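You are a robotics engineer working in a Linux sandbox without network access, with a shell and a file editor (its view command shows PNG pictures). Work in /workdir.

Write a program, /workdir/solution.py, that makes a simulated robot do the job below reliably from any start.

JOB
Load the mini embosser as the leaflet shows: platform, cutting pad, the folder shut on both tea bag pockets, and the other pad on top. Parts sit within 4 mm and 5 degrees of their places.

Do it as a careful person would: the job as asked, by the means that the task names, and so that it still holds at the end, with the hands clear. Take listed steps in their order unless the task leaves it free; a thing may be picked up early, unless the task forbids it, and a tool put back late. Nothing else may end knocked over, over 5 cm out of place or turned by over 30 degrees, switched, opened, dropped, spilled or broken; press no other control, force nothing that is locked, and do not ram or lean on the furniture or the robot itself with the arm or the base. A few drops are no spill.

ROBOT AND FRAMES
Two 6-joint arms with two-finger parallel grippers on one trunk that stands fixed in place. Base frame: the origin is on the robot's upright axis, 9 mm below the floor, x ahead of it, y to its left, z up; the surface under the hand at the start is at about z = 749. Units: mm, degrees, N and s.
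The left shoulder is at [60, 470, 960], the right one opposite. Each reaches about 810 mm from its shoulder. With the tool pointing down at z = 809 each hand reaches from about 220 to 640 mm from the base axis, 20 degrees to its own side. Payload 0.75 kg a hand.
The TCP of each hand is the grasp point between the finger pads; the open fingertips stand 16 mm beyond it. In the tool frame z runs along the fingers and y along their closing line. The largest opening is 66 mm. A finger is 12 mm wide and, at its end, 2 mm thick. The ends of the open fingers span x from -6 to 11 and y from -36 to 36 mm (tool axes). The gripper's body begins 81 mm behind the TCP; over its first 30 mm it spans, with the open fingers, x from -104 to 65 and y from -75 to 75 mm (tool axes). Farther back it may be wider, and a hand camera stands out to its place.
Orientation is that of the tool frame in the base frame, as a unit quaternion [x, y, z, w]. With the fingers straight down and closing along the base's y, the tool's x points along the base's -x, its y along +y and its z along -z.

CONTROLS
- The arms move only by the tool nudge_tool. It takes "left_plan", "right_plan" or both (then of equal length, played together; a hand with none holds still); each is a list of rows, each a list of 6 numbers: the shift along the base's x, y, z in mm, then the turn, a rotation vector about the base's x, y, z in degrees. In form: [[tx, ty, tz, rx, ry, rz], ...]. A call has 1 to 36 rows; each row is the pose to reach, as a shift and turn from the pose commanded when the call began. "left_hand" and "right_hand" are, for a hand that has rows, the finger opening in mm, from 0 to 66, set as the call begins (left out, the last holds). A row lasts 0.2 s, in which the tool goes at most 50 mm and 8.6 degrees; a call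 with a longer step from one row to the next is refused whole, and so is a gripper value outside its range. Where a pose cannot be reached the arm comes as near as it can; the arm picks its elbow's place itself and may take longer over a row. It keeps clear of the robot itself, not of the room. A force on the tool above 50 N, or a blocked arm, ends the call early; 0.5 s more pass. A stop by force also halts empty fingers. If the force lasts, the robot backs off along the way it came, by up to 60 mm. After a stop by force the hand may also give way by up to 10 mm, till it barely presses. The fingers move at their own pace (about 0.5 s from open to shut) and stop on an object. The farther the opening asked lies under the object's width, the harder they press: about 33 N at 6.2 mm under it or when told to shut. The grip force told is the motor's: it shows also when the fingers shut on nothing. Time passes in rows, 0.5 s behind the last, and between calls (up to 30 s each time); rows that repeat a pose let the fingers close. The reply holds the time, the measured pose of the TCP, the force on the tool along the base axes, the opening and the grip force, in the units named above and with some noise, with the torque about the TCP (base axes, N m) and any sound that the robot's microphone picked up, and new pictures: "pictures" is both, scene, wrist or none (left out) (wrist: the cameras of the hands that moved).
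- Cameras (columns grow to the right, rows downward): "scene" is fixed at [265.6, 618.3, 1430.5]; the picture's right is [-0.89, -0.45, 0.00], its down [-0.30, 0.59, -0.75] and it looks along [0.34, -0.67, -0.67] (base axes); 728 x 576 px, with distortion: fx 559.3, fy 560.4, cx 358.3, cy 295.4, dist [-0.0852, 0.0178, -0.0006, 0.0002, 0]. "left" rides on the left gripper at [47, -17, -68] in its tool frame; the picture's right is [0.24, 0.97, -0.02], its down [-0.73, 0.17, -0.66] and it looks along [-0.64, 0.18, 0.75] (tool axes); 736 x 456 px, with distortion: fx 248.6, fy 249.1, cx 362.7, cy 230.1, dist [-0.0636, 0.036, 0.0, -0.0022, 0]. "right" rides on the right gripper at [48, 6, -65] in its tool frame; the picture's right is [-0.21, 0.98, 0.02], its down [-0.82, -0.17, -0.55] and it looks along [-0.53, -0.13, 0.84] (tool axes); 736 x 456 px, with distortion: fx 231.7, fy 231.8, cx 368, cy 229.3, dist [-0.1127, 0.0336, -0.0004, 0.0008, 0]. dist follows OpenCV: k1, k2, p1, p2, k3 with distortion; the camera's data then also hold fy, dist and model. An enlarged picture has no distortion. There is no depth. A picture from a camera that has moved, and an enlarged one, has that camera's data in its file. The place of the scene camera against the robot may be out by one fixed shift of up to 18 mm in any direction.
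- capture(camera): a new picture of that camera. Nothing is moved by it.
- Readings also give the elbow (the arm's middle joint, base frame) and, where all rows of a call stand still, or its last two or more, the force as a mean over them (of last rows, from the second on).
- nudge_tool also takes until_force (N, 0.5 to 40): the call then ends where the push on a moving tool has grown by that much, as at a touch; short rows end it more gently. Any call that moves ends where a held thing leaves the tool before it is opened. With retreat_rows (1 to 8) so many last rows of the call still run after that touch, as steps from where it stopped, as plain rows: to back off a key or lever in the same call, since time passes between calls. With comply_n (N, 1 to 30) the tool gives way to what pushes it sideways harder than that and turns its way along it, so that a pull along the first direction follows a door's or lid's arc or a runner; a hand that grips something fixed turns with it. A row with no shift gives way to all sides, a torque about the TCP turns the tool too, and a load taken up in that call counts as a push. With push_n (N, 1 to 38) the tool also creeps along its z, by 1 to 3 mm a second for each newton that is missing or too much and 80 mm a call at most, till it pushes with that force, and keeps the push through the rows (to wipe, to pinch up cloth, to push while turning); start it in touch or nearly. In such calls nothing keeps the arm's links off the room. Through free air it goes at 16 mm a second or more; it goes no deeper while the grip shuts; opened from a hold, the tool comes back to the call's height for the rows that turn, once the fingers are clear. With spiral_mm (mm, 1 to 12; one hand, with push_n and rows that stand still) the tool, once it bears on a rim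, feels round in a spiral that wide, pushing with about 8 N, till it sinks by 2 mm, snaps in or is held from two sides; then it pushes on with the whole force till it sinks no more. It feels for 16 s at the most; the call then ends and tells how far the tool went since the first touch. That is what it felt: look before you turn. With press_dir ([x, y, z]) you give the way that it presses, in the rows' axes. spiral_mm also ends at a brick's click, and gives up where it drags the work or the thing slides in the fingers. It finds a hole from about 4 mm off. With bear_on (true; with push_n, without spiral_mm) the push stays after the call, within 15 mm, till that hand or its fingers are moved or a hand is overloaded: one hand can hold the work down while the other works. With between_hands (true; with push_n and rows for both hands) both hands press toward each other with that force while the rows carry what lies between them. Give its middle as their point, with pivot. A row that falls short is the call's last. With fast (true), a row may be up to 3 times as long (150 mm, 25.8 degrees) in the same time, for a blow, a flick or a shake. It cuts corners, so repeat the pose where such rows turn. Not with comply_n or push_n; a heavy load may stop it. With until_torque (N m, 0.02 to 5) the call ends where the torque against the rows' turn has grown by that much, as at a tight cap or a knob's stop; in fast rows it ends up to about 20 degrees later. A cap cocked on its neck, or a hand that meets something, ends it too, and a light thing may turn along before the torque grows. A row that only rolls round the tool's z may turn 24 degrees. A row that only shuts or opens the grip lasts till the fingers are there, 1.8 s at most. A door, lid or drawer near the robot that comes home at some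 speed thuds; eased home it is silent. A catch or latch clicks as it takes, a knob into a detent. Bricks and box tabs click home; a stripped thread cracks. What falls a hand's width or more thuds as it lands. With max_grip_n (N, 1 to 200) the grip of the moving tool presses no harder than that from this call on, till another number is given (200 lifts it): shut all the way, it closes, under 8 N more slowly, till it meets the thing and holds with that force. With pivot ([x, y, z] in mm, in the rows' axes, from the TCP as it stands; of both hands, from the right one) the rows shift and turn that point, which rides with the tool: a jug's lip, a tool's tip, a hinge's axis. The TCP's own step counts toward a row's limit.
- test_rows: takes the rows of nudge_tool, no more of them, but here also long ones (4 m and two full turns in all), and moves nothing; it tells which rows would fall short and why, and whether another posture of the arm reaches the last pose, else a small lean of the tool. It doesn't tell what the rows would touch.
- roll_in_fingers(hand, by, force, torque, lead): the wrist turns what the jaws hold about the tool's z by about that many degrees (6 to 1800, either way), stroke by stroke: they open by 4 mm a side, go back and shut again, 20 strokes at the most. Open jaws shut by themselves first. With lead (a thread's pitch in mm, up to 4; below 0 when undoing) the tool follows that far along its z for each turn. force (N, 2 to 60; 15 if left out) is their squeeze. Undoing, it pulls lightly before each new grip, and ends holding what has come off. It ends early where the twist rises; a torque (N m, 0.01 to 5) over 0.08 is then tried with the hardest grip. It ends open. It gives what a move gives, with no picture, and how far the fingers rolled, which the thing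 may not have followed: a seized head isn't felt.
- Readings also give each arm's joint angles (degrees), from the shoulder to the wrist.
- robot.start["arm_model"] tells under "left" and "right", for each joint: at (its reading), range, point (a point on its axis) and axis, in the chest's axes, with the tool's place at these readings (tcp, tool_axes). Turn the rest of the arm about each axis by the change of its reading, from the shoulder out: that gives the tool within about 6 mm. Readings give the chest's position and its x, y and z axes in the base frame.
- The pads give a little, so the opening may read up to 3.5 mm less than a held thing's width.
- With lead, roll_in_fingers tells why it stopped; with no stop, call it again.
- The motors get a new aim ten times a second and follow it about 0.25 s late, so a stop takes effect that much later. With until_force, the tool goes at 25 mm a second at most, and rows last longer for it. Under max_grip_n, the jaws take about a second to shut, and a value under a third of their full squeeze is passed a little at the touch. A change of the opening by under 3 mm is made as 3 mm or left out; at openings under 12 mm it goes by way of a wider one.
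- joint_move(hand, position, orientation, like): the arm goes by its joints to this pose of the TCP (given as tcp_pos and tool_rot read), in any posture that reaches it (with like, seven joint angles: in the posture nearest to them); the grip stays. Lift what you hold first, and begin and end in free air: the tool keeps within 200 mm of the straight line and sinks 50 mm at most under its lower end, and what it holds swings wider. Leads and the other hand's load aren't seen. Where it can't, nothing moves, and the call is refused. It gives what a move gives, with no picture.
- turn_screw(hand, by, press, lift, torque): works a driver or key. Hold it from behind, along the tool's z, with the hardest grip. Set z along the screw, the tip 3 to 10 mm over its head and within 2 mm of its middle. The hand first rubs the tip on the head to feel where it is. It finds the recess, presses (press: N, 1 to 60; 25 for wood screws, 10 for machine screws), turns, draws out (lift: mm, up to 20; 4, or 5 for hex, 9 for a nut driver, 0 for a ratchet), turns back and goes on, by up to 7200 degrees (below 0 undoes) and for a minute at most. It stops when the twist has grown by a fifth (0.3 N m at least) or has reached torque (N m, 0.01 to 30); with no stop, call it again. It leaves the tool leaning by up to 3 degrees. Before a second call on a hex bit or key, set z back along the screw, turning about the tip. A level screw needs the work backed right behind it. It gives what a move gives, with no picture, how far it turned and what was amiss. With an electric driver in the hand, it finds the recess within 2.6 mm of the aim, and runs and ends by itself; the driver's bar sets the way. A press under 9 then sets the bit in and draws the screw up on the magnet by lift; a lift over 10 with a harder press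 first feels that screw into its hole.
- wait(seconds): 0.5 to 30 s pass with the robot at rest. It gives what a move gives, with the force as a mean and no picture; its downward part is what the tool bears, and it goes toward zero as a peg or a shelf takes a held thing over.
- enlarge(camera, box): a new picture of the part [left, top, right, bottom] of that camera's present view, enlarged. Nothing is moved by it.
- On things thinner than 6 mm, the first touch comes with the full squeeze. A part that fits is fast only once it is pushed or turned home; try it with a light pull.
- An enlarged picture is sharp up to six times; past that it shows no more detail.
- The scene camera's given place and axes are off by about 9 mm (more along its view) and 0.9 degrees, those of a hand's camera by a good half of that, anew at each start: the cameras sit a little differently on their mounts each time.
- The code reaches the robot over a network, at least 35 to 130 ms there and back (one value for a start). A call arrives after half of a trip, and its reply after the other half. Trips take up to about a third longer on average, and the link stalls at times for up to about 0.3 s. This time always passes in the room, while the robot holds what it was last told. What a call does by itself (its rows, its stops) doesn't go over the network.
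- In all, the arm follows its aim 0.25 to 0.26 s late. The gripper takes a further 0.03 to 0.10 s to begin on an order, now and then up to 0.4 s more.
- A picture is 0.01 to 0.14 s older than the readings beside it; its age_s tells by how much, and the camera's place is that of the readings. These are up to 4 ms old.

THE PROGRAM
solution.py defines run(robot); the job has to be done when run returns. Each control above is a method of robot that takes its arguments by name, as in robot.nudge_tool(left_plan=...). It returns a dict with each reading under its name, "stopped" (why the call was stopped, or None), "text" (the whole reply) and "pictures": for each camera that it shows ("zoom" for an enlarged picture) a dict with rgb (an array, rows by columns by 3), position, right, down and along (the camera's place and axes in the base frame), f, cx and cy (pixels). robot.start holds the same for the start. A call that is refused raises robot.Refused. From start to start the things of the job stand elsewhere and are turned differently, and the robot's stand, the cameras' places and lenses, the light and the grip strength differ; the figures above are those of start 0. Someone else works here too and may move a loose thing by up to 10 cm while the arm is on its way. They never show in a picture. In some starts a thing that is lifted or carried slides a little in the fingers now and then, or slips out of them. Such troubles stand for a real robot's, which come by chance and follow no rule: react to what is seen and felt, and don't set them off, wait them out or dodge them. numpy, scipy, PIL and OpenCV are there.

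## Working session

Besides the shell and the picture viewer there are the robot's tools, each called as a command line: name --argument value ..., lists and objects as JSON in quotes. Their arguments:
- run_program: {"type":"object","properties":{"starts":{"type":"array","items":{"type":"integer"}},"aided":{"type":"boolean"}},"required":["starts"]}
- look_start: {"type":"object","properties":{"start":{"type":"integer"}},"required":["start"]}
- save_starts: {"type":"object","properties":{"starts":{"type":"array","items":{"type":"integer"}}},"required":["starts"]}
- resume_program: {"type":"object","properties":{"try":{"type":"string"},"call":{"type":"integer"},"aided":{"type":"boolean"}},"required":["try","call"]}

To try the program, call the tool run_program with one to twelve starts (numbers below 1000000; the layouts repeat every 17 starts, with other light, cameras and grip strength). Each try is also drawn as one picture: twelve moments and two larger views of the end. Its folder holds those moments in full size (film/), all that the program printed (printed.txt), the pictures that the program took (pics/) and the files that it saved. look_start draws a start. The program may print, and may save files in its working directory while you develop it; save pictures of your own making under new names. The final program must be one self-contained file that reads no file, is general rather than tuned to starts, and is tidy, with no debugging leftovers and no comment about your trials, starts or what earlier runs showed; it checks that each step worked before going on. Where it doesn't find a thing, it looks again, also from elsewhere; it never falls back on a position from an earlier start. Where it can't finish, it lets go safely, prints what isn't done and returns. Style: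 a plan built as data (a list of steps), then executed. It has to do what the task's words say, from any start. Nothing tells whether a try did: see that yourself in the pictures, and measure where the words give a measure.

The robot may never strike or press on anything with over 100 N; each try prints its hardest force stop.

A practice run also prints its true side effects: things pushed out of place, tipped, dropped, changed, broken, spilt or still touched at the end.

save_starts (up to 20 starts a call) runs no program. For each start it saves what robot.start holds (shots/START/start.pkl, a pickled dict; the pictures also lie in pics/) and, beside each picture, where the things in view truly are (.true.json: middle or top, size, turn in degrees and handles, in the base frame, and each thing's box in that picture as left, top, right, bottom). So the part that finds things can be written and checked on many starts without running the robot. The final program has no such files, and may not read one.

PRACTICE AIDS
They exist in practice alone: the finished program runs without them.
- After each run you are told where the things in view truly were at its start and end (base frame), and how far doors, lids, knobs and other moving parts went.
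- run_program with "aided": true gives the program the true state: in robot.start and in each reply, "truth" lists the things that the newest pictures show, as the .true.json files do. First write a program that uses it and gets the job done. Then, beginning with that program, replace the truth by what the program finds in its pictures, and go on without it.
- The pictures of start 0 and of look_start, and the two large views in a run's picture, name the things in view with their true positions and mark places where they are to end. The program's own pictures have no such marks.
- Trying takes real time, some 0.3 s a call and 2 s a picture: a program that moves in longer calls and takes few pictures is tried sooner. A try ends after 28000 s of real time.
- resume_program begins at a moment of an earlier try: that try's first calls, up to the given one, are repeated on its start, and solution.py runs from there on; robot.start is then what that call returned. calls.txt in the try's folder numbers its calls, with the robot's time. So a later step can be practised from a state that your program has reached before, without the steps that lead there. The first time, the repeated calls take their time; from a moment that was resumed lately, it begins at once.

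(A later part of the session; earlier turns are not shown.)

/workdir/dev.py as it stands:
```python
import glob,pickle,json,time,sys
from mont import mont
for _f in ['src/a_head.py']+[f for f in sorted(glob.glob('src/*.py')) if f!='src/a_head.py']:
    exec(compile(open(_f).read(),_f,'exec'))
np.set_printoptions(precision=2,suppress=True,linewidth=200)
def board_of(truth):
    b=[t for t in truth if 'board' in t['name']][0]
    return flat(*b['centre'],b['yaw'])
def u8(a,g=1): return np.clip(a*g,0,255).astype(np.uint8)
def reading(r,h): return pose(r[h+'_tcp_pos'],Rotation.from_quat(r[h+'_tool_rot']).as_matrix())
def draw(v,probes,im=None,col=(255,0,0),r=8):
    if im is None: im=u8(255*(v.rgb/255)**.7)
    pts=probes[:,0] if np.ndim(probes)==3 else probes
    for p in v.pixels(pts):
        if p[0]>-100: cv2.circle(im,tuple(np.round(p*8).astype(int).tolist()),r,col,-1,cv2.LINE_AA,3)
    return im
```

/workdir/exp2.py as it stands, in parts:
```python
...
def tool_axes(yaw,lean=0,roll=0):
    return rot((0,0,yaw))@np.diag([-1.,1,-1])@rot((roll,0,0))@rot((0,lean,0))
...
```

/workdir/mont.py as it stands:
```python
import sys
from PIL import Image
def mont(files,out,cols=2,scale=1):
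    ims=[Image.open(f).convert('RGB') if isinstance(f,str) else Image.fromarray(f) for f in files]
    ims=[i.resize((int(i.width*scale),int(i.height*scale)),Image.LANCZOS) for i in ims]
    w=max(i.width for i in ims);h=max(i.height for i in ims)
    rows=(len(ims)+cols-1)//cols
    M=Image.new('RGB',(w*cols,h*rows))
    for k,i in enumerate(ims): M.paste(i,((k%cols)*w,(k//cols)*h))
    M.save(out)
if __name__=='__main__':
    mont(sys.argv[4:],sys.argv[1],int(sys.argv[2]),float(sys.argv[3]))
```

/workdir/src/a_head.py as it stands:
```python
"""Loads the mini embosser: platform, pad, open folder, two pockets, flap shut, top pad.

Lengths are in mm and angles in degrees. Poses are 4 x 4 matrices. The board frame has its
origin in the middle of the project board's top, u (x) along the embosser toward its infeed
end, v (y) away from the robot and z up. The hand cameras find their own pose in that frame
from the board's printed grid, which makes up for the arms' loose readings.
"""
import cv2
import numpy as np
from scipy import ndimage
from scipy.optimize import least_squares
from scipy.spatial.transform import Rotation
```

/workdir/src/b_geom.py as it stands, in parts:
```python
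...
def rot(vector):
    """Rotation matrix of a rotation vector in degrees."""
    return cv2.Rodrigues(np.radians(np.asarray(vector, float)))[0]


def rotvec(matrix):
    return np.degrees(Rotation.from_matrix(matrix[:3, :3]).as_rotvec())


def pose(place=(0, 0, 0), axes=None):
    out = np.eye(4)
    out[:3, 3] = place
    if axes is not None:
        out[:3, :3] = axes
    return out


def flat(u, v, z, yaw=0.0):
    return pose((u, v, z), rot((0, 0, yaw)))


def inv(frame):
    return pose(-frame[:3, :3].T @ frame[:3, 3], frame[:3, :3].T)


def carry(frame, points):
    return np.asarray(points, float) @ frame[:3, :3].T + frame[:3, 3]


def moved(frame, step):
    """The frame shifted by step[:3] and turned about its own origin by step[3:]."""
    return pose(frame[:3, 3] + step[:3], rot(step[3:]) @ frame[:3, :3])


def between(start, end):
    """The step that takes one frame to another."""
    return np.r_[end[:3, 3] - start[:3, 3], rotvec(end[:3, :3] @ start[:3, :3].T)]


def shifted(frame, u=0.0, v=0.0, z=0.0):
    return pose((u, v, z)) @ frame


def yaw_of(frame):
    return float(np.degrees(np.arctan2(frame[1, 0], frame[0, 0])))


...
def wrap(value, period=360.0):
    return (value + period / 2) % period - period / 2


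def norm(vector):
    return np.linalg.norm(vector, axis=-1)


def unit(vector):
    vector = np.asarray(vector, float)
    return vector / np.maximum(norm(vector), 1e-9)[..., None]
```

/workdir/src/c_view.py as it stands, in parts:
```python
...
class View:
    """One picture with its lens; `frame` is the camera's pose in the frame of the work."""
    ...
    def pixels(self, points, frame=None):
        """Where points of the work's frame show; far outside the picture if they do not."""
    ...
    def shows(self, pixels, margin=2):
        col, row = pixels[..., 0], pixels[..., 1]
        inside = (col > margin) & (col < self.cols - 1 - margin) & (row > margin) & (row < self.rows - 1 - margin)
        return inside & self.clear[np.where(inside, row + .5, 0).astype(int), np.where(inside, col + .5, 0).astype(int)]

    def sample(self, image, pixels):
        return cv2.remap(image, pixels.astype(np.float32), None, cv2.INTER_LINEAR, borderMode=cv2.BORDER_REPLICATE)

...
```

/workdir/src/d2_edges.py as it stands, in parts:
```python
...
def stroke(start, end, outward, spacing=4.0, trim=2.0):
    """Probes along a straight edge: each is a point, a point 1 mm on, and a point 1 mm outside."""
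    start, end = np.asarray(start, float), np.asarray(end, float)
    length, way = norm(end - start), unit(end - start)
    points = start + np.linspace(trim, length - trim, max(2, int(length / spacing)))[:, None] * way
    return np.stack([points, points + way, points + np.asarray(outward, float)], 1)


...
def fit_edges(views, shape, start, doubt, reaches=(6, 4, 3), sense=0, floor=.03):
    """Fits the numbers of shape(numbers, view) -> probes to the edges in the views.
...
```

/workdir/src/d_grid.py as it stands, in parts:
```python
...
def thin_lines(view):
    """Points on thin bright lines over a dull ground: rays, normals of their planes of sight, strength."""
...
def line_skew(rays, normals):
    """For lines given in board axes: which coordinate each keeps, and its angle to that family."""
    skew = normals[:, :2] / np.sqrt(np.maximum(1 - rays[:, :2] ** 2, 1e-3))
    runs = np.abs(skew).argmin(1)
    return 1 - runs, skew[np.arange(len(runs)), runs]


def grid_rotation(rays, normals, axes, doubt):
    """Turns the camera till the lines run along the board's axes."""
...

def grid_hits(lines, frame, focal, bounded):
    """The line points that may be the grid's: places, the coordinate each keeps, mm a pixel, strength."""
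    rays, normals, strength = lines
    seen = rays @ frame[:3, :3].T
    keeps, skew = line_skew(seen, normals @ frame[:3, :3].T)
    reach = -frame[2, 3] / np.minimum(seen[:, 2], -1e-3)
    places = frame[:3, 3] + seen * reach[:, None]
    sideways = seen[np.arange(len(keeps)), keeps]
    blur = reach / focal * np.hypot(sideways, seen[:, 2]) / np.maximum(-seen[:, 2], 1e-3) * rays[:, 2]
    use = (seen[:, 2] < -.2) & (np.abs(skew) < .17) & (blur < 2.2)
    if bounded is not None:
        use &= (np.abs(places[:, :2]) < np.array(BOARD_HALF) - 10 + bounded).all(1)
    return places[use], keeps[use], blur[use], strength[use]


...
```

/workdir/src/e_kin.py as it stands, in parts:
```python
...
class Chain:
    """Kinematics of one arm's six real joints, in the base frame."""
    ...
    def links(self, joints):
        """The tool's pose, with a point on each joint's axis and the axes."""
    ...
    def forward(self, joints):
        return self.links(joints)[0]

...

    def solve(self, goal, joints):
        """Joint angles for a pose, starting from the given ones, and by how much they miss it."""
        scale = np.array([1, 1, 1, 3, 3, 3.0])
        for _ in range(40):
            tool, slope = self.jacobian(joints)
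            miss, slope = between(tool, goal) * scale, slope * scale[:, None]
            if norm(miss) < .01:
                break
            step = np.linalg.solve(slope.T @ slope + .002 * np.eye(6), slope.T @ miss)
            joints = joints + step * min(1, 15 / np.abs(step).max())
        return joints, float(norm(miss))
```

```bash
cd /workdir
python3 - <<'E'
s=open('src/d_grid.py').read()
i=s.index('def grid_hits')
s=s[:i]+'''def grid_hits(lines, frame, focal, slack):
    """The line points that may be the grid's: places, the coordinate each keeps, mm a pixel, strength."""
    rays, normals, strength = lines
    seen = rays @ frame[:3, :3].T
    keeps, skew = line_skew(seen, normals @ frame[:3, :3].T)
    reach = -frame[2, 3] / np.minimum(seen[:, 2], -1e-3)
    places = frame[:3, 3] + seen * reach[:, None]
    sideways = seen[np.arange(len(keeps)), keeps]
    blur = reach / focal * np.hypot(sideways, seen[:, 2]) / np.maximum(-seen[:, 2], 1e-3) * rays[:, 2]
    use = ((seen[:, 2] < -.2) & (np.abs(skew) < .17) & (blur < 2.2)
           & (np.abs(places[:, :2]) < np.array(GRID_HALF) + slack).all(1))
    return places[use], keeps[use], blur[use], strength[use]


def grid_polish(lines, frame, focal, slack, doubt, seed=None):
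    """Pulls the camera onto the nearest grid lines, working outward from a seed if there is one.

    Gives its pose, the information matrix, and how many points of each family bear it out.
    """
    first, hold = frame, np.diag(1 / np.repeat(doubt, 3) ** 2)
    information, support = np.zeros((6, 6)), np.zeros(2)
    rounds = [] if seed is None else [(radius, 1.3) for radius in (35, 45, 55, 70, 85, 105, 130, 170, 220)]
    for radius, width in rounds + [(None, width) for width in (1.5, 1.0, .7, .4, .2, .2)]:
        places, keeps, blur, _ = grid_hits(lines, frame, focal, slack)
        if len(places) < 20:
            break
        index = np.arange(len(keeps))
        miss = wrap(places[index, keeps], GRID_CELL)
        arm = places - frame[:3, 3]
        pull = np.eye(3)[keeps]
        pull[:, 2] = -arm[index, keeps] / arm[:, 2]
        slope = np.c_[pull, np.radians(np.cross(arm, pull))]
        weight = np.exp(-.5 * miss ** 2 / (width ** 2 + (.5 * blur) ** 2)) / (.1 + blur) ** 2 / 8
        if radius:
            weight *= norm(places - seed) < radius
        information = slope.T @ (slope * weight[:, None])
        frame = moved(frame, np.linalg.solve(information + hold,
                                             -slope.T @ (weight * miss) - hold @ between(first, frame)))
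        band = .25 + .5 * blur
        support = np.bincount(keeps, (np.abs(miss) < band) - 2 * band / GRID_CELL, 2)
    return frame, information, support


def lock_on_grid(lines, prior, focal, doubt):
    """The camera's pose over the grid, right but for a whole number of cells."""
    slack = 2 * doubt[0] + 6 * doubt[1]
    rays = lines[0] @ prior[:3, :3].T
    places = prior[:2, 3] - rays[:, :2] * prior[2, 3] / np.minimum(rays[:, 2:], -1e-3)
    near = (np.abs(places) < np.array(GRID_HALF) + slack).all(1)
    lines = [part[near] for part in lines]
    guesses = [prior[:3, :3]] if doubt[1] < 2 else []
    for yaw in (0, -20, 20) if doubt[1] > 5 else (0,):
        axes = grid_rotation(lines[0], lines[1], rot((0, 0, yaw)) @ prior[:3, :3], doubt[1])
        if all(norm(rotvec(axes @ other.T)) > .5 for other in guesses):
            guesses.append(axes)
    best = (None, None, np.zeros(2))
    for axes in guesses:
        places, keeps, _, _ = grid_hits(lines, pose(prior[:3, 3], axes), focal, slack)
        if len(places) < 60:
            continue
        spots = places[::len(places) // 60]
        around = np.exp(-.5 * (norm(spots[:, None] - places) / 35) ** 2)
        density = np.minimum(around @ keeps, around @ (1 - keeps))
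        scales = 1 + np.linspace(-1, 1, 41) * min(3 * min(doubt[0], 14) / prior[2, 3], .25)
        for _ in range(2):
            spot = density.argmax()
            density = density * (1 - around[spot, ::len(places) // 60] ** .3)
            waves = np.array([np.exp(2j * np.pi / GRID_CELL * np.outer(scales, places[keeps == axis, axis] - prior[axis, 3]))
                              @ around[spot, keeps == axis] for axis in range(2)])
            peak = np.abs(waves).sum(0).argmax()
            foot = prior[:2, 3] + wrap(-np.angle(waves[:, peak]) / (2 * np.pi) * GRID_CELL - prior[:2, 3], GRID_CELL)
            eye = np.r_[foot, prior[2, 3] * scales[peak]]
            found = grid_polish(lines, pose(eye, axes), focal, slack, (15, 1.5),
                                eye + (spots[spot] - prior[:3, 3]) * scales[peak])
            if found[2].sum() > best[2].sum():
                best = found
    return best[0] if best[2].min() > 60 else None


def bold_votes(lines, frame, focal):
    """For each axis, how bold the lines of each of the five phases are."""
    places, keeps, blur, strength = grid_hits(lines, frame, focal, np.inf)
    votes = np.zeros((2, 5))
    for axis in range(2):
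        count = places[:, axis] / GRID_CELL
        use = (keeps == axis) & (np.abs(wrap(count, 1)) < .07)
        if use.sum() > 10:
            phase = np.round(count[use]).astype(int) % 5
            bold = strength[use] * np.maximum(blur[use], .3)
            votes[axis] = np.bincount(phase, np.sign(bold - np.median(bold)), 5) / (np.bincount(phase, minlength=5) + 30)
    return votes


def landmark_votes(view, frame, shifts):
    """For each shift of the board, how well its outline and the embosser's rails match the picture."""
    (u, v), (first, last) = BOARD_HALF, BED_ENDS
    rim = np.vstack([stroke((-u, side * v, 0), (u, side * v, 0), (0, side, 0), 25) for side in (-1, 1)]
                    + [stroke((side * u, -v, 0), (side * u, v, 0), (side, 0, 0), 15) for side in (-1, 1)])
    rails = np.vstack([stroke((first, BED_V + side * RAIL_INNER, RAIL_TOP), (last, BED_V + side * RAIL_INNER, RAIL_TOP),
                              (0, -side, 0), 12, 4) for side in (-1, 1)]
                      + [stroke((end, BED_V + side * RAIL_INNER, RAIL_TOP), (end, BED_V + side * RAIL_OUTER, RAIL_TOP),
                                (way, 0, 0), 1.2, 3) for side in (-1, 1) for end, way in ((first, -1), (last, 1))])
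    votes = 0
    for probes, bright in ((rim, False), (rails, True)):
        inner, outer = (view.pixels(probes[:, 0] + side * (probes[:, 2] - probes[:, 0]) + shifts[:, None], frame)
                        for side in (-3.5, 3.5))
        change = view.sample(view.log, inner) - view.sample(view.log, outer)
        met = change.mean(2) > .5 if bright else norm(change) > .6
        votes = votes + ((2 * met - 1) * (view.shows(inner) & view.shows(outer))).sum(1)
    return votes


def find_camera(view, prior, doubt):
    """The camera's pose over the board, from a prior that is off by about doubt = (mm, degrees).

    Gives the pose and its information matrix, or None where the picture leaves it open.
    """
    lines, focal, frame = thin_lines(view), view.focal[0], prior
    if len(lines[0]) < 60:
        return None
    if doubt[0] + 3 * doubt[1] > 2.5:
        frame = lock_on_grid(lines, prior, focal, doubt)
        if frame is None:
            return None
        span = int(min(3 * doubt[0] / GRID_CELL + 2, 22))
        steps = np.mgrid[-span:span + 1, -span:span + 1, 0:1].reshape(3, -1).T
        bold = bold_votes(lines, frame, focal)
        off = norm(frame[:2, 3] - steps[:, :2] * GRID_CELL - prior[:2, 3]) / (doubt[0] + 1)
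        score = (landmark_votes(view, frame, steps * GRID_CELL) - off ** 2
                 + 12 * (bold[0, steps[:, 0] % 5] + bold[1, steps[:, 1] % 5]))
        second, best = np.argsort(score)[-2:]
        if score[best] < max(score[second] + 6, 10):
            return None
        frame = shifted(frame, *(-steps[best] * GRID_CELL))
    frame, information, support = grid_polish(lines, frame, focal, 1, (3, 1))
    return (frame, information) if support.min() > 40 else None

'''
open('src/d_grid.py','w').write(s)
s=open('src/e_kin.py').read()
s=s.replace('''    def solve(self''','''    def sag(self, joints):
        """By how much the joints' commands have to lead to bear the arm's weight."""
        tool, points, axes = self.links(joints)
        weights = np.array([points[1] + points[2], points[2] + points[4], points[4] + tool[:3, 3]]) / 2
        moment = [np.cross(weights[first:] - points[joint], (0, 0, -1)).sum(0) @ axes[joint]
                  for joint, first in ((1, 0), (2, 1))]
        return np.array([0, -.0011 * moment[0] - .55, -.0021 * moment[1] + .4, 0, .5, 0])

    def solve(self''')
open('src/e_kin.py','w').write(s)
E
cat > src/a2_const.py <<'E'
# The board and the embosser that is fixed on it, in the board frame.
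BOARD_HALF = (330.0, 160.0)
GRID_HALF = (320.0, 150.0)
GRID_CELL = 10.0
BED_ENDS = (-200.0, 75.0)
BED_V = 75.0
RAIL_INNER, RAIL_OUTER, RAIL_TOP = 30.4, 38.0, 33.5

# The hands: the middle of the fingertips' ends in the tool frame, and the joints' dead bands.
TIP = (2.5, 0.0, 16.0)
WIDE_OPEN = 66.0
DEAD_BAND = (.16, 1.05, .36, .15, .16, .05)
JOINT_JITTER = (.1, .1, .16, .18, .15, .18)
# A finger's outline as its camera sees it, in the tip frame with y counted from the jaw's face:
# start, end and the way out, for its end, its inner edge and two stretches of its outer edge.
FINGER_OUTLINE = (((4.2, 1.2, 2.7), (-3.9, -.3, -2.2), (0, -1, 1)),
                  ((-3.4, -.2, .3), (-17.6, 4.0, -36.7), (0, -1, 0)),
                  ((4.1, 3.8, .3), (7.3, 16.0, -21.3), (1, 0, 0)),
                  ((8.1, 19.1, -26.7), (20.0, 30.0, -46.0), (1, 0, 0)))
E
cat > src/f_calib.py <<'E'

class Calibration:
    """Learns where the fingertips truly are over the board for given joint readings.

    Its numbers: a correction of the board's pose (6), the joints' zero errors (6), a correction
    of the camera's mount (6).
    """

    SPREAD = np.array([100, 100, 15, .4, .4, 10] + [2, .5, .5, 4.5, 2, 2.5] + [5, 4, 6, .4, .4, .4], float)

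    def __init__(self, chain, board, mount):
        self.chain, self.board, self.told_mount = chain, board, mount
        self.numbers = np.zeros(18)
        self.covariance = np.diag(self.SPREAD ** 2)
        self.sightings = []
        self.finger_sightings = []

    @property
    def mount(self):
        """The camera in the tip frame."""
        return moved(self.told_mount, self.numbers[12:])

    @property
    def base(self):
        """The robot's base in the board frame."""
        return inv(moved(self.board, self.numbers[:6]))

    def tip(self, joints):
        return self.base @ self.chain.forward(joints + self.numbers[6:12]) @ pose(TIP)

    def joints_for(self, tip, near):
        zero = self.numbers[6:12]
        joints, miss = self.chain.solve(inv(self.base) @ tip @ inv(pose(TIP)), near + zero)
        return joints - zero, miss

    def camera(self, joints):
        """The camera's pose in the board frame, and its step for each of the numbers."""
        tool, points, axes = self.chain.links(joints + self.numbers[6:12])
        camera = tool @ pose(TIP) @ self.mount
        eye, turn = camera[:3, 3], self.base[:3, :3]
        slope = np.zeros((6, 18))
        slope[:3, :3] = slope[3:, 3:6] = -np.eye(3)
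        slope[:3, 3:6] = -np.radians(np.cross(np.eye(3), eye - self.board[:3, 3] - self.numbers[:3])).T
        slope[:, 6:12] = np.c_[np.radians(np.cross(axes, eye - points)), axes].T
        slope[:3, 12:15] = slope[3:, 15:] = tool[:3, :3]
        return self.base @ camera, np.vstack([turn @ slope[:3], turn @ slope[3:]])

    def doubt(self, joints):
        """How far the camera's predicted pose may be off, as (mm, degrees)."""
        slope = self.camera(joints)[1]
        spread = np.sqrt(np.diag(slope @ self.covariance @ slope.T))
        return spread[:3].max() + .3, spread[3:].max() + .1

    def add(self, joints, camera, information):
        floor = np.diag(np.repeat([.2, .07], 3) ** 2)
        weight = np.linalg.inv(np.linalg.inv(information + 1e-4 * np.eye(6)) + floor)
        self.sightings.append((joints, camera, weight))
        self.refit()

    def refit(self):
        for limit in (1e4, 300, 30, 12) if len(self.sightings) < 12 else (30, 12):
            information = np.diag(self.SPREAD ** -2)
            pull = -self.numbers / self.SPREAD ** 2
            terms = [(np.eye(18)[12:], between(self.mount, mount), weight) for mount, weight in self.finger_sightings]
            for joints, camera, weight in self.sightings:
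                predicted, slope = self.camera(joints)
                terms.append((slope, between(predicted, camera), weight))
            for slope, miss, weight in terms:
                weight = weight / (1 + miss @ weight @ miss / limit)
                information += slope.T @ weight @ slope
                pull += slope.T @ weight @ miss
            self.covariance = np.linalg.inv(information)
            self.numbers = self.numbers + self.covariance @ pull

    def add_fingers(self, views):
        """Pins the camera's mount down by the fingers' outlines in these views."""
        mount = self.mount

        def outline(step, view):
            probes = np.vstack([stroke(*edge, spacing=2.5, trim=1.5) for edge in FINGER_OUTLINE[:3]])
            probes = np.vstack([(probes + (0, view.opening / 2, 0)) * (1, side, 1) for side in (-1, 1)])
            return carry(view.frame @ inv(moved(mount, step)), probes)

        masks = [view.clear for view in views]
        for view in views:
            view.clear = np.ones_like(view.clear)
        step, _, met, seen = fit_edges(views, outline, np.zeros(6), (1.5, 1.5, 1.5, .1, .1, .3), (10, 6, 3), -1, .08)
        for view, mask in zip(views, masks):
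            view.clear = mask
        if met.sum() > .35 * seen.sum():
            to_tip = np.eye(6)
            to_tip[:3, 3:] = np.radians(np.cross(np.eye(3), -mount[:3, 3])).T
            weight = to_tip.T @ np.diag(np.array([.4, .2, .5, 3, 3, .4]) ** -2.0) @ to_tip
            self.finger_sightings = [(moved(mount, step), weight)]
            self.refit()

E
cat > src/g_arm.py <<'E'

# ---------------------------------------------------------------- moving an arm

class Trouble(Exception):
    """A step did not go as planned."""


def tip_pose(place, yaw=0.0, lean=0.0, roll=0.0):
    """Fingers down and closing along v, camera toward -u; lean takes the wrist toward +u, roll toward -v."""
    return pose(place, rot((0, 0, yaw)) @ rot((roll, 0, 0)) @ np.diag([-1.0, 1, -1]) @ rot((0, lean, 0)))


def line_of(start, end, step, turn):
    """Poses from one to the other, the first left out."""
    way = between(start, end)
    count = int(max(1, np.ceil(norm(way[:3]) / step), np.ceil(norm(way[3:]) / turn)))
    return [moved(start, way * (i + 1) / count) for i in range(count)]


class Arm:
    """One arm, steered by the true pose of its fingertips in the board frame."""

    def __init__(self, robot, side):
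        self.robot, self.side = robot, side
        self.chain = Chain(robot.start, side)
        self.read(robot.start)
        view = View(robot.start["pictures"][side])
        self.sight = unit(view.rays(np.mgrid[:view.rows:2, :view.cols:2][::-1].reshape(2, -1).T + .5)).astype(np.float32)
        self.sight = self.sight.reshape((view.rows + 1) // 2, -1, 3)
        self.model = Calibration(self.chain, flat(*WORKSPACE, -90), inv(self.tool @ pose(TIP)) @ view.told)
        self.command = self.joints + self.chain.sag(self.joints)
        self.heading = np.zeros(6)
        # For each joint: its steady lag, its dead band and its passing jitter, with their covariance.
        self.servo = np.c_[np.zeros(6), DEAD_BAND, np.zeros(6)]
        self.servo_doubt = np.array([np.diag([.4, .03 + .12 * band, jitter]) ** 2
                                     for band, jitter in zip(DEAD_BAND, JOINT_JITTER)])

    def read(self, reply):
        side = self.side
        self.tool = pose(reply[side + "_tcp_pos"], Rotation.from_quat(reply[side + "_tool_rot"]).as_matrix())
        self.joints = self.chain.solve(self.tool, np.array(reply[side + "_joint angles"], float)[self.chain.real])[0]
        self.opening = float(reply[side + "_opening"])
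        self.squeeze = float(reply[side + "_grip_force"])

    @property
    def tip(self):
        return self.model.tip(self.joints)

    def posture(self, goal):
        """The joints for a pose, with elbow up and wrist unflipped; None if it is out of easy reach."""
        tool = inv(self.model.base) @ goal
        shoulder = self.chain.points[1]
        hand = norm(self.chain.tool[:3, 3] - self.chain.points[4]) + TIP[2]
        reach = tool[:3, 3] - tool[:3, 2] * hand - shoulder
        if norm(reach) > 602:
            return None
        swing = np.degrees(np.arctan2(reach[1], reach[0]))
        seed = np.array([swing * self.chain.axes[0, 2], 35, 80, 0, 66, 0])
        first = self.model.tip(seed)
        first_axes = rot(np.degrees(np.cross(first[:3, 2], goal[:3, 2]))) @ first[:3, :3]
        spin = self.chain.links(seed)[2][5] @ self.chain.forward(seed)[:3, 2]
        seed[5] = spin * yaw_of(first_axes.T @ goal[:3, :3])
        joints, miss = seed, 0.0
        for via in line_of(self.model.tip(seed), goal, 100, 20):
            joints, miss = self.model.joints_for(via, joints)
        joints[5] = wrap(joints[5])
        return joints if miss < .1 and self.easy(joints, 3.5) else None

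    def easy(self, joints, margin):
        limits = self.chain.limits
        return bool((joints > limits[:, 0] + margin).all() and (joints < limits[:, 1] - margin).all()
                    and joints[2] > 20 + 3 * margin)

    def move(self, *goals, step=25.0, turn=6.0, grip=None, look=False, **options):
        """Goes through the poses along straight lines; gives a picture from the end if asked to look."""
        path, joints, here = [], self.joints, self.tip
        for goal in goals:
            for via in line_of(here, goal, step, turn):
                joints, miss = self.model.joints_for(via, joints)
                if miss > 1 or not self.easy(joints, 0):
                    raise Trouble(f"the {self.side} arm cannot reach {np.round(via[:3, 3])}")
                path.append(joints)
            here = goal
        return self.follow(path, grip, look, **options)

    def swing(self, goal, floor, look=False, grip=None):
        """Goes to a pose by the joints, so that the wrist unwinds; the tips keep above `floor` on the way."""
        end = self.posture(goal)
        if end is None:
            raise Trouble(f"the {self.side} arm cannot reach {np.round(goal[:3, 3])}")
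        start, origin = self.joints, self.tip[:3, 3]
        count = int(max(2, np.abs(end - start).max() / 6, norm(goal[:3, 3] - origin) / 25)) + 1
        path = []
        for share in np.linspace(0, 1, count + 1)[1:]:
            joints = start + (end - start) * share
            via = self.model.tip(joints)
            via[:3, 3] = origin + (goal[:3, 3] - origin) * share
            via[2, 3] = max(via[2, 3], min(floor, goal[2, 3] + 25 * count * (1 - share)))
            straight, miss = self.model.joints_for(via, joints)
            path.append(straight if miss < 1 and self.easy(straight, 0) else joints)
        return self.follow(path, grip, look)

    def follow(self, path, grip=None, look=False, **options):
        """Plays joint angles, leading each joint by its dead band."""
        if np.abs(path[-1] - ([self.joints] + path)[-2]).max() > 1:
            before = ([self.joints] + path)[-2]
            path = path[:-1] + [before + (path[-1] - before) * share for share in (.55, .85, 1)]
        commands, heading, last = [], self.heading, self.joints
        for count, joints in enumerate(path):
            turned = np.where(np.abs(joints - last) > .04, np.sign(joints - last), heading)
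            lead = self.servo[:, 0] + self.servo[:, 1] * turned + self.servo[:, 2] * .75 * .9 ** count
            if np.abs(turned - heading)[1] > .5:
                commands.append(last + self.chain.sag(last) + lead - .15 * self.servo[:, 1] * turned)
            commands.append(joints + self.chain.sag(joints) + lead)
            heading, last = turned, np.where(np.abs(joints - last) > .04, joints, last)
        start = self.joints
        reply = self.send(commands, grip, look, **options)
        self.learn(heading, start, len(path))
        return self.picture(reply) if look else None

    def send(self, commands, grip, look, **options):
        side, reply = self.side, None
        poses, here = [], self.chain.forward(self.command)
        for command in commands:
            poses += line_of(here, self.chain.forward(command), 45, 7)
            here = poses[-1]
        poses.append(here)
        if grip is not None:
            options[side + "_hand"] = float(np.clip(grip, 0, WIDE_OPEN))
        origin = self.chain.forward(self.command)
        while poses:
            rows = []
            while poses and len(rows) < 36 and (not rows or norm(np.array(rows[-1][3:])) < 100):
                here = poses.pop(0)
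                rows.append(between(origin, here).tolist())
            if look and not poses:
                options["pictures"] = "wrist"
            reply = self.robot.nudge_tool(**{side + "_plan": rows}, **options)
            self.read(reply)
            origin = here
            if reply["stopped"]:
                self.command = self.joints + self.chain.sag(self.joints) + self.servo[:, 0]
                self.servo_doubt[:, 0, 0] += 1
                self.heading = np.zeros(6)
                raise Trouble(f"the {side} arm was stopped: {reply['stopped']}")
        self.command = commands[-1]
        return reply

    def learn(self, heading, start, rows):
        """Updates each joint's lag and dead band from where it came to rest."""
        lag = self.command - self.joints - self.chain.sag(self.joints)
        travel = self.joints - start
        fade = .75 * .9 ** (rows - 1)
        for j in range(6):
            decay = np.diag([1, 1, fade])
            state = decay @ self.servo[j]
            drift = min(.03 + .012 * np.abs(travel).max(), .3)
            doubt = decay @ self.servo_doubt[j] @ decay + np.diag(
                [drift ** 2, (.25 * drift * DEAD_BAND[j]) ** 2, JOINT_JITTER[j] ** 2 * (1 - fade ** 2)])
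            slack = (lag[j] - state[0] - state[2]) / state[1]
            self.heading[j] = heading[j] if abs(travel[j]) > .05 or rows > 3 else np.clip(slack, -1, 1)
            if abs(self.heading[j]) == 1:
                row = np.array([1, self.heading[j], 1])
                gain = doubt @ row / (row @ doubt @ row + .04 ** 2)
                state = state + gain * (lag[j] - row @ state)
                doubt = doubt - np.outer(gain, row @ doubt)
            state[1] = np.clip(state[1], .5 * DEAD_BAND[j], 1.6 * DEAD_BAND[j])
            self.servo[j], self.servo_doubt[j] = state, doubt

    def settle(self, goal, within=(1.0, .6, .7), tries=7):
        """Corrects the pose till it is within these distances (along, across the jaws, up) of the goal."""
        across = unit(goal[:3, 1] * (1, 1, 0))
        axes = np.array([np.cross(across, (0, 0, 1)), across, (0, 0, 1)])
        for attempt in range(tries + 1):
            miss = between(self.tip, goal)
            off = max((np.abs(axes @ miss[:3]) / within).max(), abs(miss[5]) / within[1], norm(miss[3:]) / (2 * within[1]))
            if off < 1 + .08 * attempt or attempt == tries:
                return off
            self.move(goal, step=8)

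    def jaws(self, opening, look=False, **options):
        """Sets the fingers and waits for them."""
        if look:
            options["pictures"] = "wrist"
        reply = self.robot.nudge_tool(**{self.side + "_plan": [[0.0] * 6] * 4,
                                         self.side + "_hand": float(np.clip(opening, 0, WIDE_OPEN))}, **options)
        self.read(reply)
        return self.picture(reply) if look else None

    def look(self):
        return self.picture(self.robot.capture(camera=self.side))

    def picture(self, reply):
        """The hand camera's view with its pose in the board frame; each one also betters the calibration."""
        view = View(reply["pictures"][self.side])
        view.opening = self.opening
        view.clear = ~cv2.resize(self.finger_mask().astype(np.uint8), (view.cols, view.rows),
                                 interpolation=cv2.INTER_NEAREST).astype(bool)
        found = find_camera(view, self.model.camera(self.joints)[0], self.model.doubt(self.joints))
        if found is not None:
            self.model.add(self.joints, *found)
        view.located, view.joints = found is not None, self.joints
        view.frame, view.tip = self.model.camera(self.joints)[0], self.tip
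        return view

    def finger_mask(self):
        to_camera = inv(self.model.mount)
        margin = .012 if self.model.finger_sightings else .05
        mask = np.zeros(self.sight.shape[:2], bool)
        for side in (-1, 1):
            inside = []
            for start, end, outward in FINGER_OUTLINE:
                start, end, out = carry(to_camera, (np.array([start, end, np.add(start, outward)])
                                                    + (0, self.opening / 2, 0)) * (1, side, 1))
                normal = unit(np.cross(start, end))
                inside.append(self.sight @ (normal * np.sign(normal @ out)).astype(np.float32) < margin)
            mask |= inside[0] & inside[1] & (inside[2] | inside[3])
        return mask

E
cat >> src/a2_const.py <<'E'
# The middle of the space that the hands work in, in the base frame; the search for the board starts there.
WORKSPACE = (440.0, -60.0, 755.0)
E
cat > t.py <<'E'
from dev import *
class R: pass
ims=[]
for s in (13,2,8,4):
  L=pickle.load(open(f'runs/006_start{s}/log.pkl','rb'));F=pickle.load(open('my/fits.pkl','rb'))
  for h in ('right','left'):
    rb=R();rb.start=L[0];a=Arm(rb,h);o=[];vs=[];t=time.time()
    for d in F[s,h][:12]:
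        r=L[d['i']];a.read(r);db=a.model.doubt(a.joints);pre=norm(between(a.model.camera(a.joints)[0],d['model'])[:3]);v=a.picture(r);vs.append(v)
        o.append(f"{db[0]:.1f}/{pre:.1f}>{norm(between(v.frame,d['model'])[:3]):.1f}{'' if v.located else 'X'}")
        if len(vs)==6:
            m=a.model.mount[:3,3];a.model.add_fingers(vs);o.append(f'[{m} {a.model.mount[:3,3]}]')
    print(s,h,' '.join(o),a.model.mount[:3,3],round(time.time()-t,1))
    if s in(2,8):im=u8(255*(v.rgb/255)**.6);im[~v.clear,0]+=60;ims.append(im)
mont(ims,'my/a.png',2,.6)
E
python3 t.py
```

```text
13 right 103.3/69.4>0.5 11.3/7.0>0.5 1.6/2.3>0.9 1.1/0.7>0.5 0.6/0.4>0.5 1.1/0.9>0.1 [[ 44.89  13.12 -67.44] [ 45.79  12.88 -70.05]] 0.6/0.8>0.6 0.6/1.2>0.7 0.5/0.9>0.8 0.5/0.4>0.4 0.5/0.6>0.5 0.6/1.0>0.7 [ 46.27  12.92 -70.35] 1.3
13 left 111.6/64.8>0.3 9.6/5.2>0.1 1.3/0.6>0.3 2.0/2.2>0.5 0.8/0.4>0.2 0.7/0.3>0.3 [[ 41.68 -13.51 -80.51] [ 41.66 -13.3  -82.99]] 0.6/0.3>0.3 0.5/0.4>0.3 0.5/0.1>0.1 0.6/0.3>0.2 0.5/0.4>0.3 0.6/1.0>0.7 [ 41.79 -13.22 -82.57] 1.1
2 right 103.9/58.4>0.4 11.5/11.0>11.0X 3.4/3.8>0.3 1.4/0.9>0.2 0.6/0.4>0.3 1.4/0.6>0.3 [[ 44.69   5.14 -77.08] [ 44.81   4.02 -77.19]] 1.0/1.7>0.2 0.7/0.6>0.3 0.5/0.4>0.4 0.5/0.4>0.4 0.5/0.4>0.3 0.7/0.2>0.1 [ 45.07   3.56 -76.6 ] 1.3
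2 left 110.2/16.3>16.3X 109.5/18.3>0.2 3.9/4.3>1.5 2.3/1.7>1.4 1.0/1.3>1.2 1.1/1.3>0.3 [[ 33.12 -13.3  -77.7 ] [ 33.43 -12.46 -81.86]] 1.5/2.1>1.4 0.8/0.8>0.5 0.7/0.5>0.4 0.7/0.4>0.3 0.7/0.9>0.7 0.6/0.9>0.8 [ 33.63 -12.21 -81.24] 1.2
8 right 104.7/79.7>0.4 11.5/8.3>0.6 1.7/0.6>0.4 1.1/0.3>0.2 0.6/0.3>0.3 1.1/0.3>0.2 [[ 49.81  14.48 -80.75] [ 50.11  14.21 -81.78]] 0.6/0.4>0.3 0.6/0.4>0.2 0.5/0.4>0.4 0.5/0.1>0.2 0.5/0.1>0.1 0.6/0.5>0.3 [ 50.24  14.21 -81.69] 1.1
8 left 108.5/51.1>0.2 4.9/2.2>0.2 1.4/1.0>0.6 1.7/1.1>0.3 0.7/0.1>0.1 0.9/0.6>0.2 [[ 53.98 -10.04 -81.2 ] [ 53.96  -9.98 -82.19]] 0.9/0.9>0.4 0.6/0.5>0.5 0.6/0.3>0.3 0.7/0.9>0.8 0.5/0.3>0.2 0.5/0.2>0.2 [ 54.07  -9.95 -82.33] 1.2
4 right 105.5/38.7>0.6 11.3/1.8>0.1 1.4/2.1>0.3 1.1/0.6>0.2 0.6/0.1>0.1 1.1/0.2>0.3 [[ 52.3    5.68 -86.78] [ 52.48   5.45 -87.36]] 0.6/0.7>0.6 0.6/0.5>0.3 0.5/0.4>0.3 0.5/0.1>0.0 0.5/0.2>0.2 0.6/0.4>0.2 [ 52.67   5.47 -87.31] 1.2
4 left 107.8/40.6>0.4 4.8/0.9>0.3 1.3/0.7>0.3 1.6/0.5>0.3 0.7/0.3>0.1 0.9/0.7>0.4 [[ 49.93 -15.51 -82.69] [ 50.2  -15.06 -85.26]] 1.0/0.7>0.4 0.6/0.2>0.1 0.5/0.4>0.3 0.7/0.4>0.4 0.6/0.4>0.3 0.5/0.3>0.3 [ 50.24 -15.07 -84.84] 1.3
```

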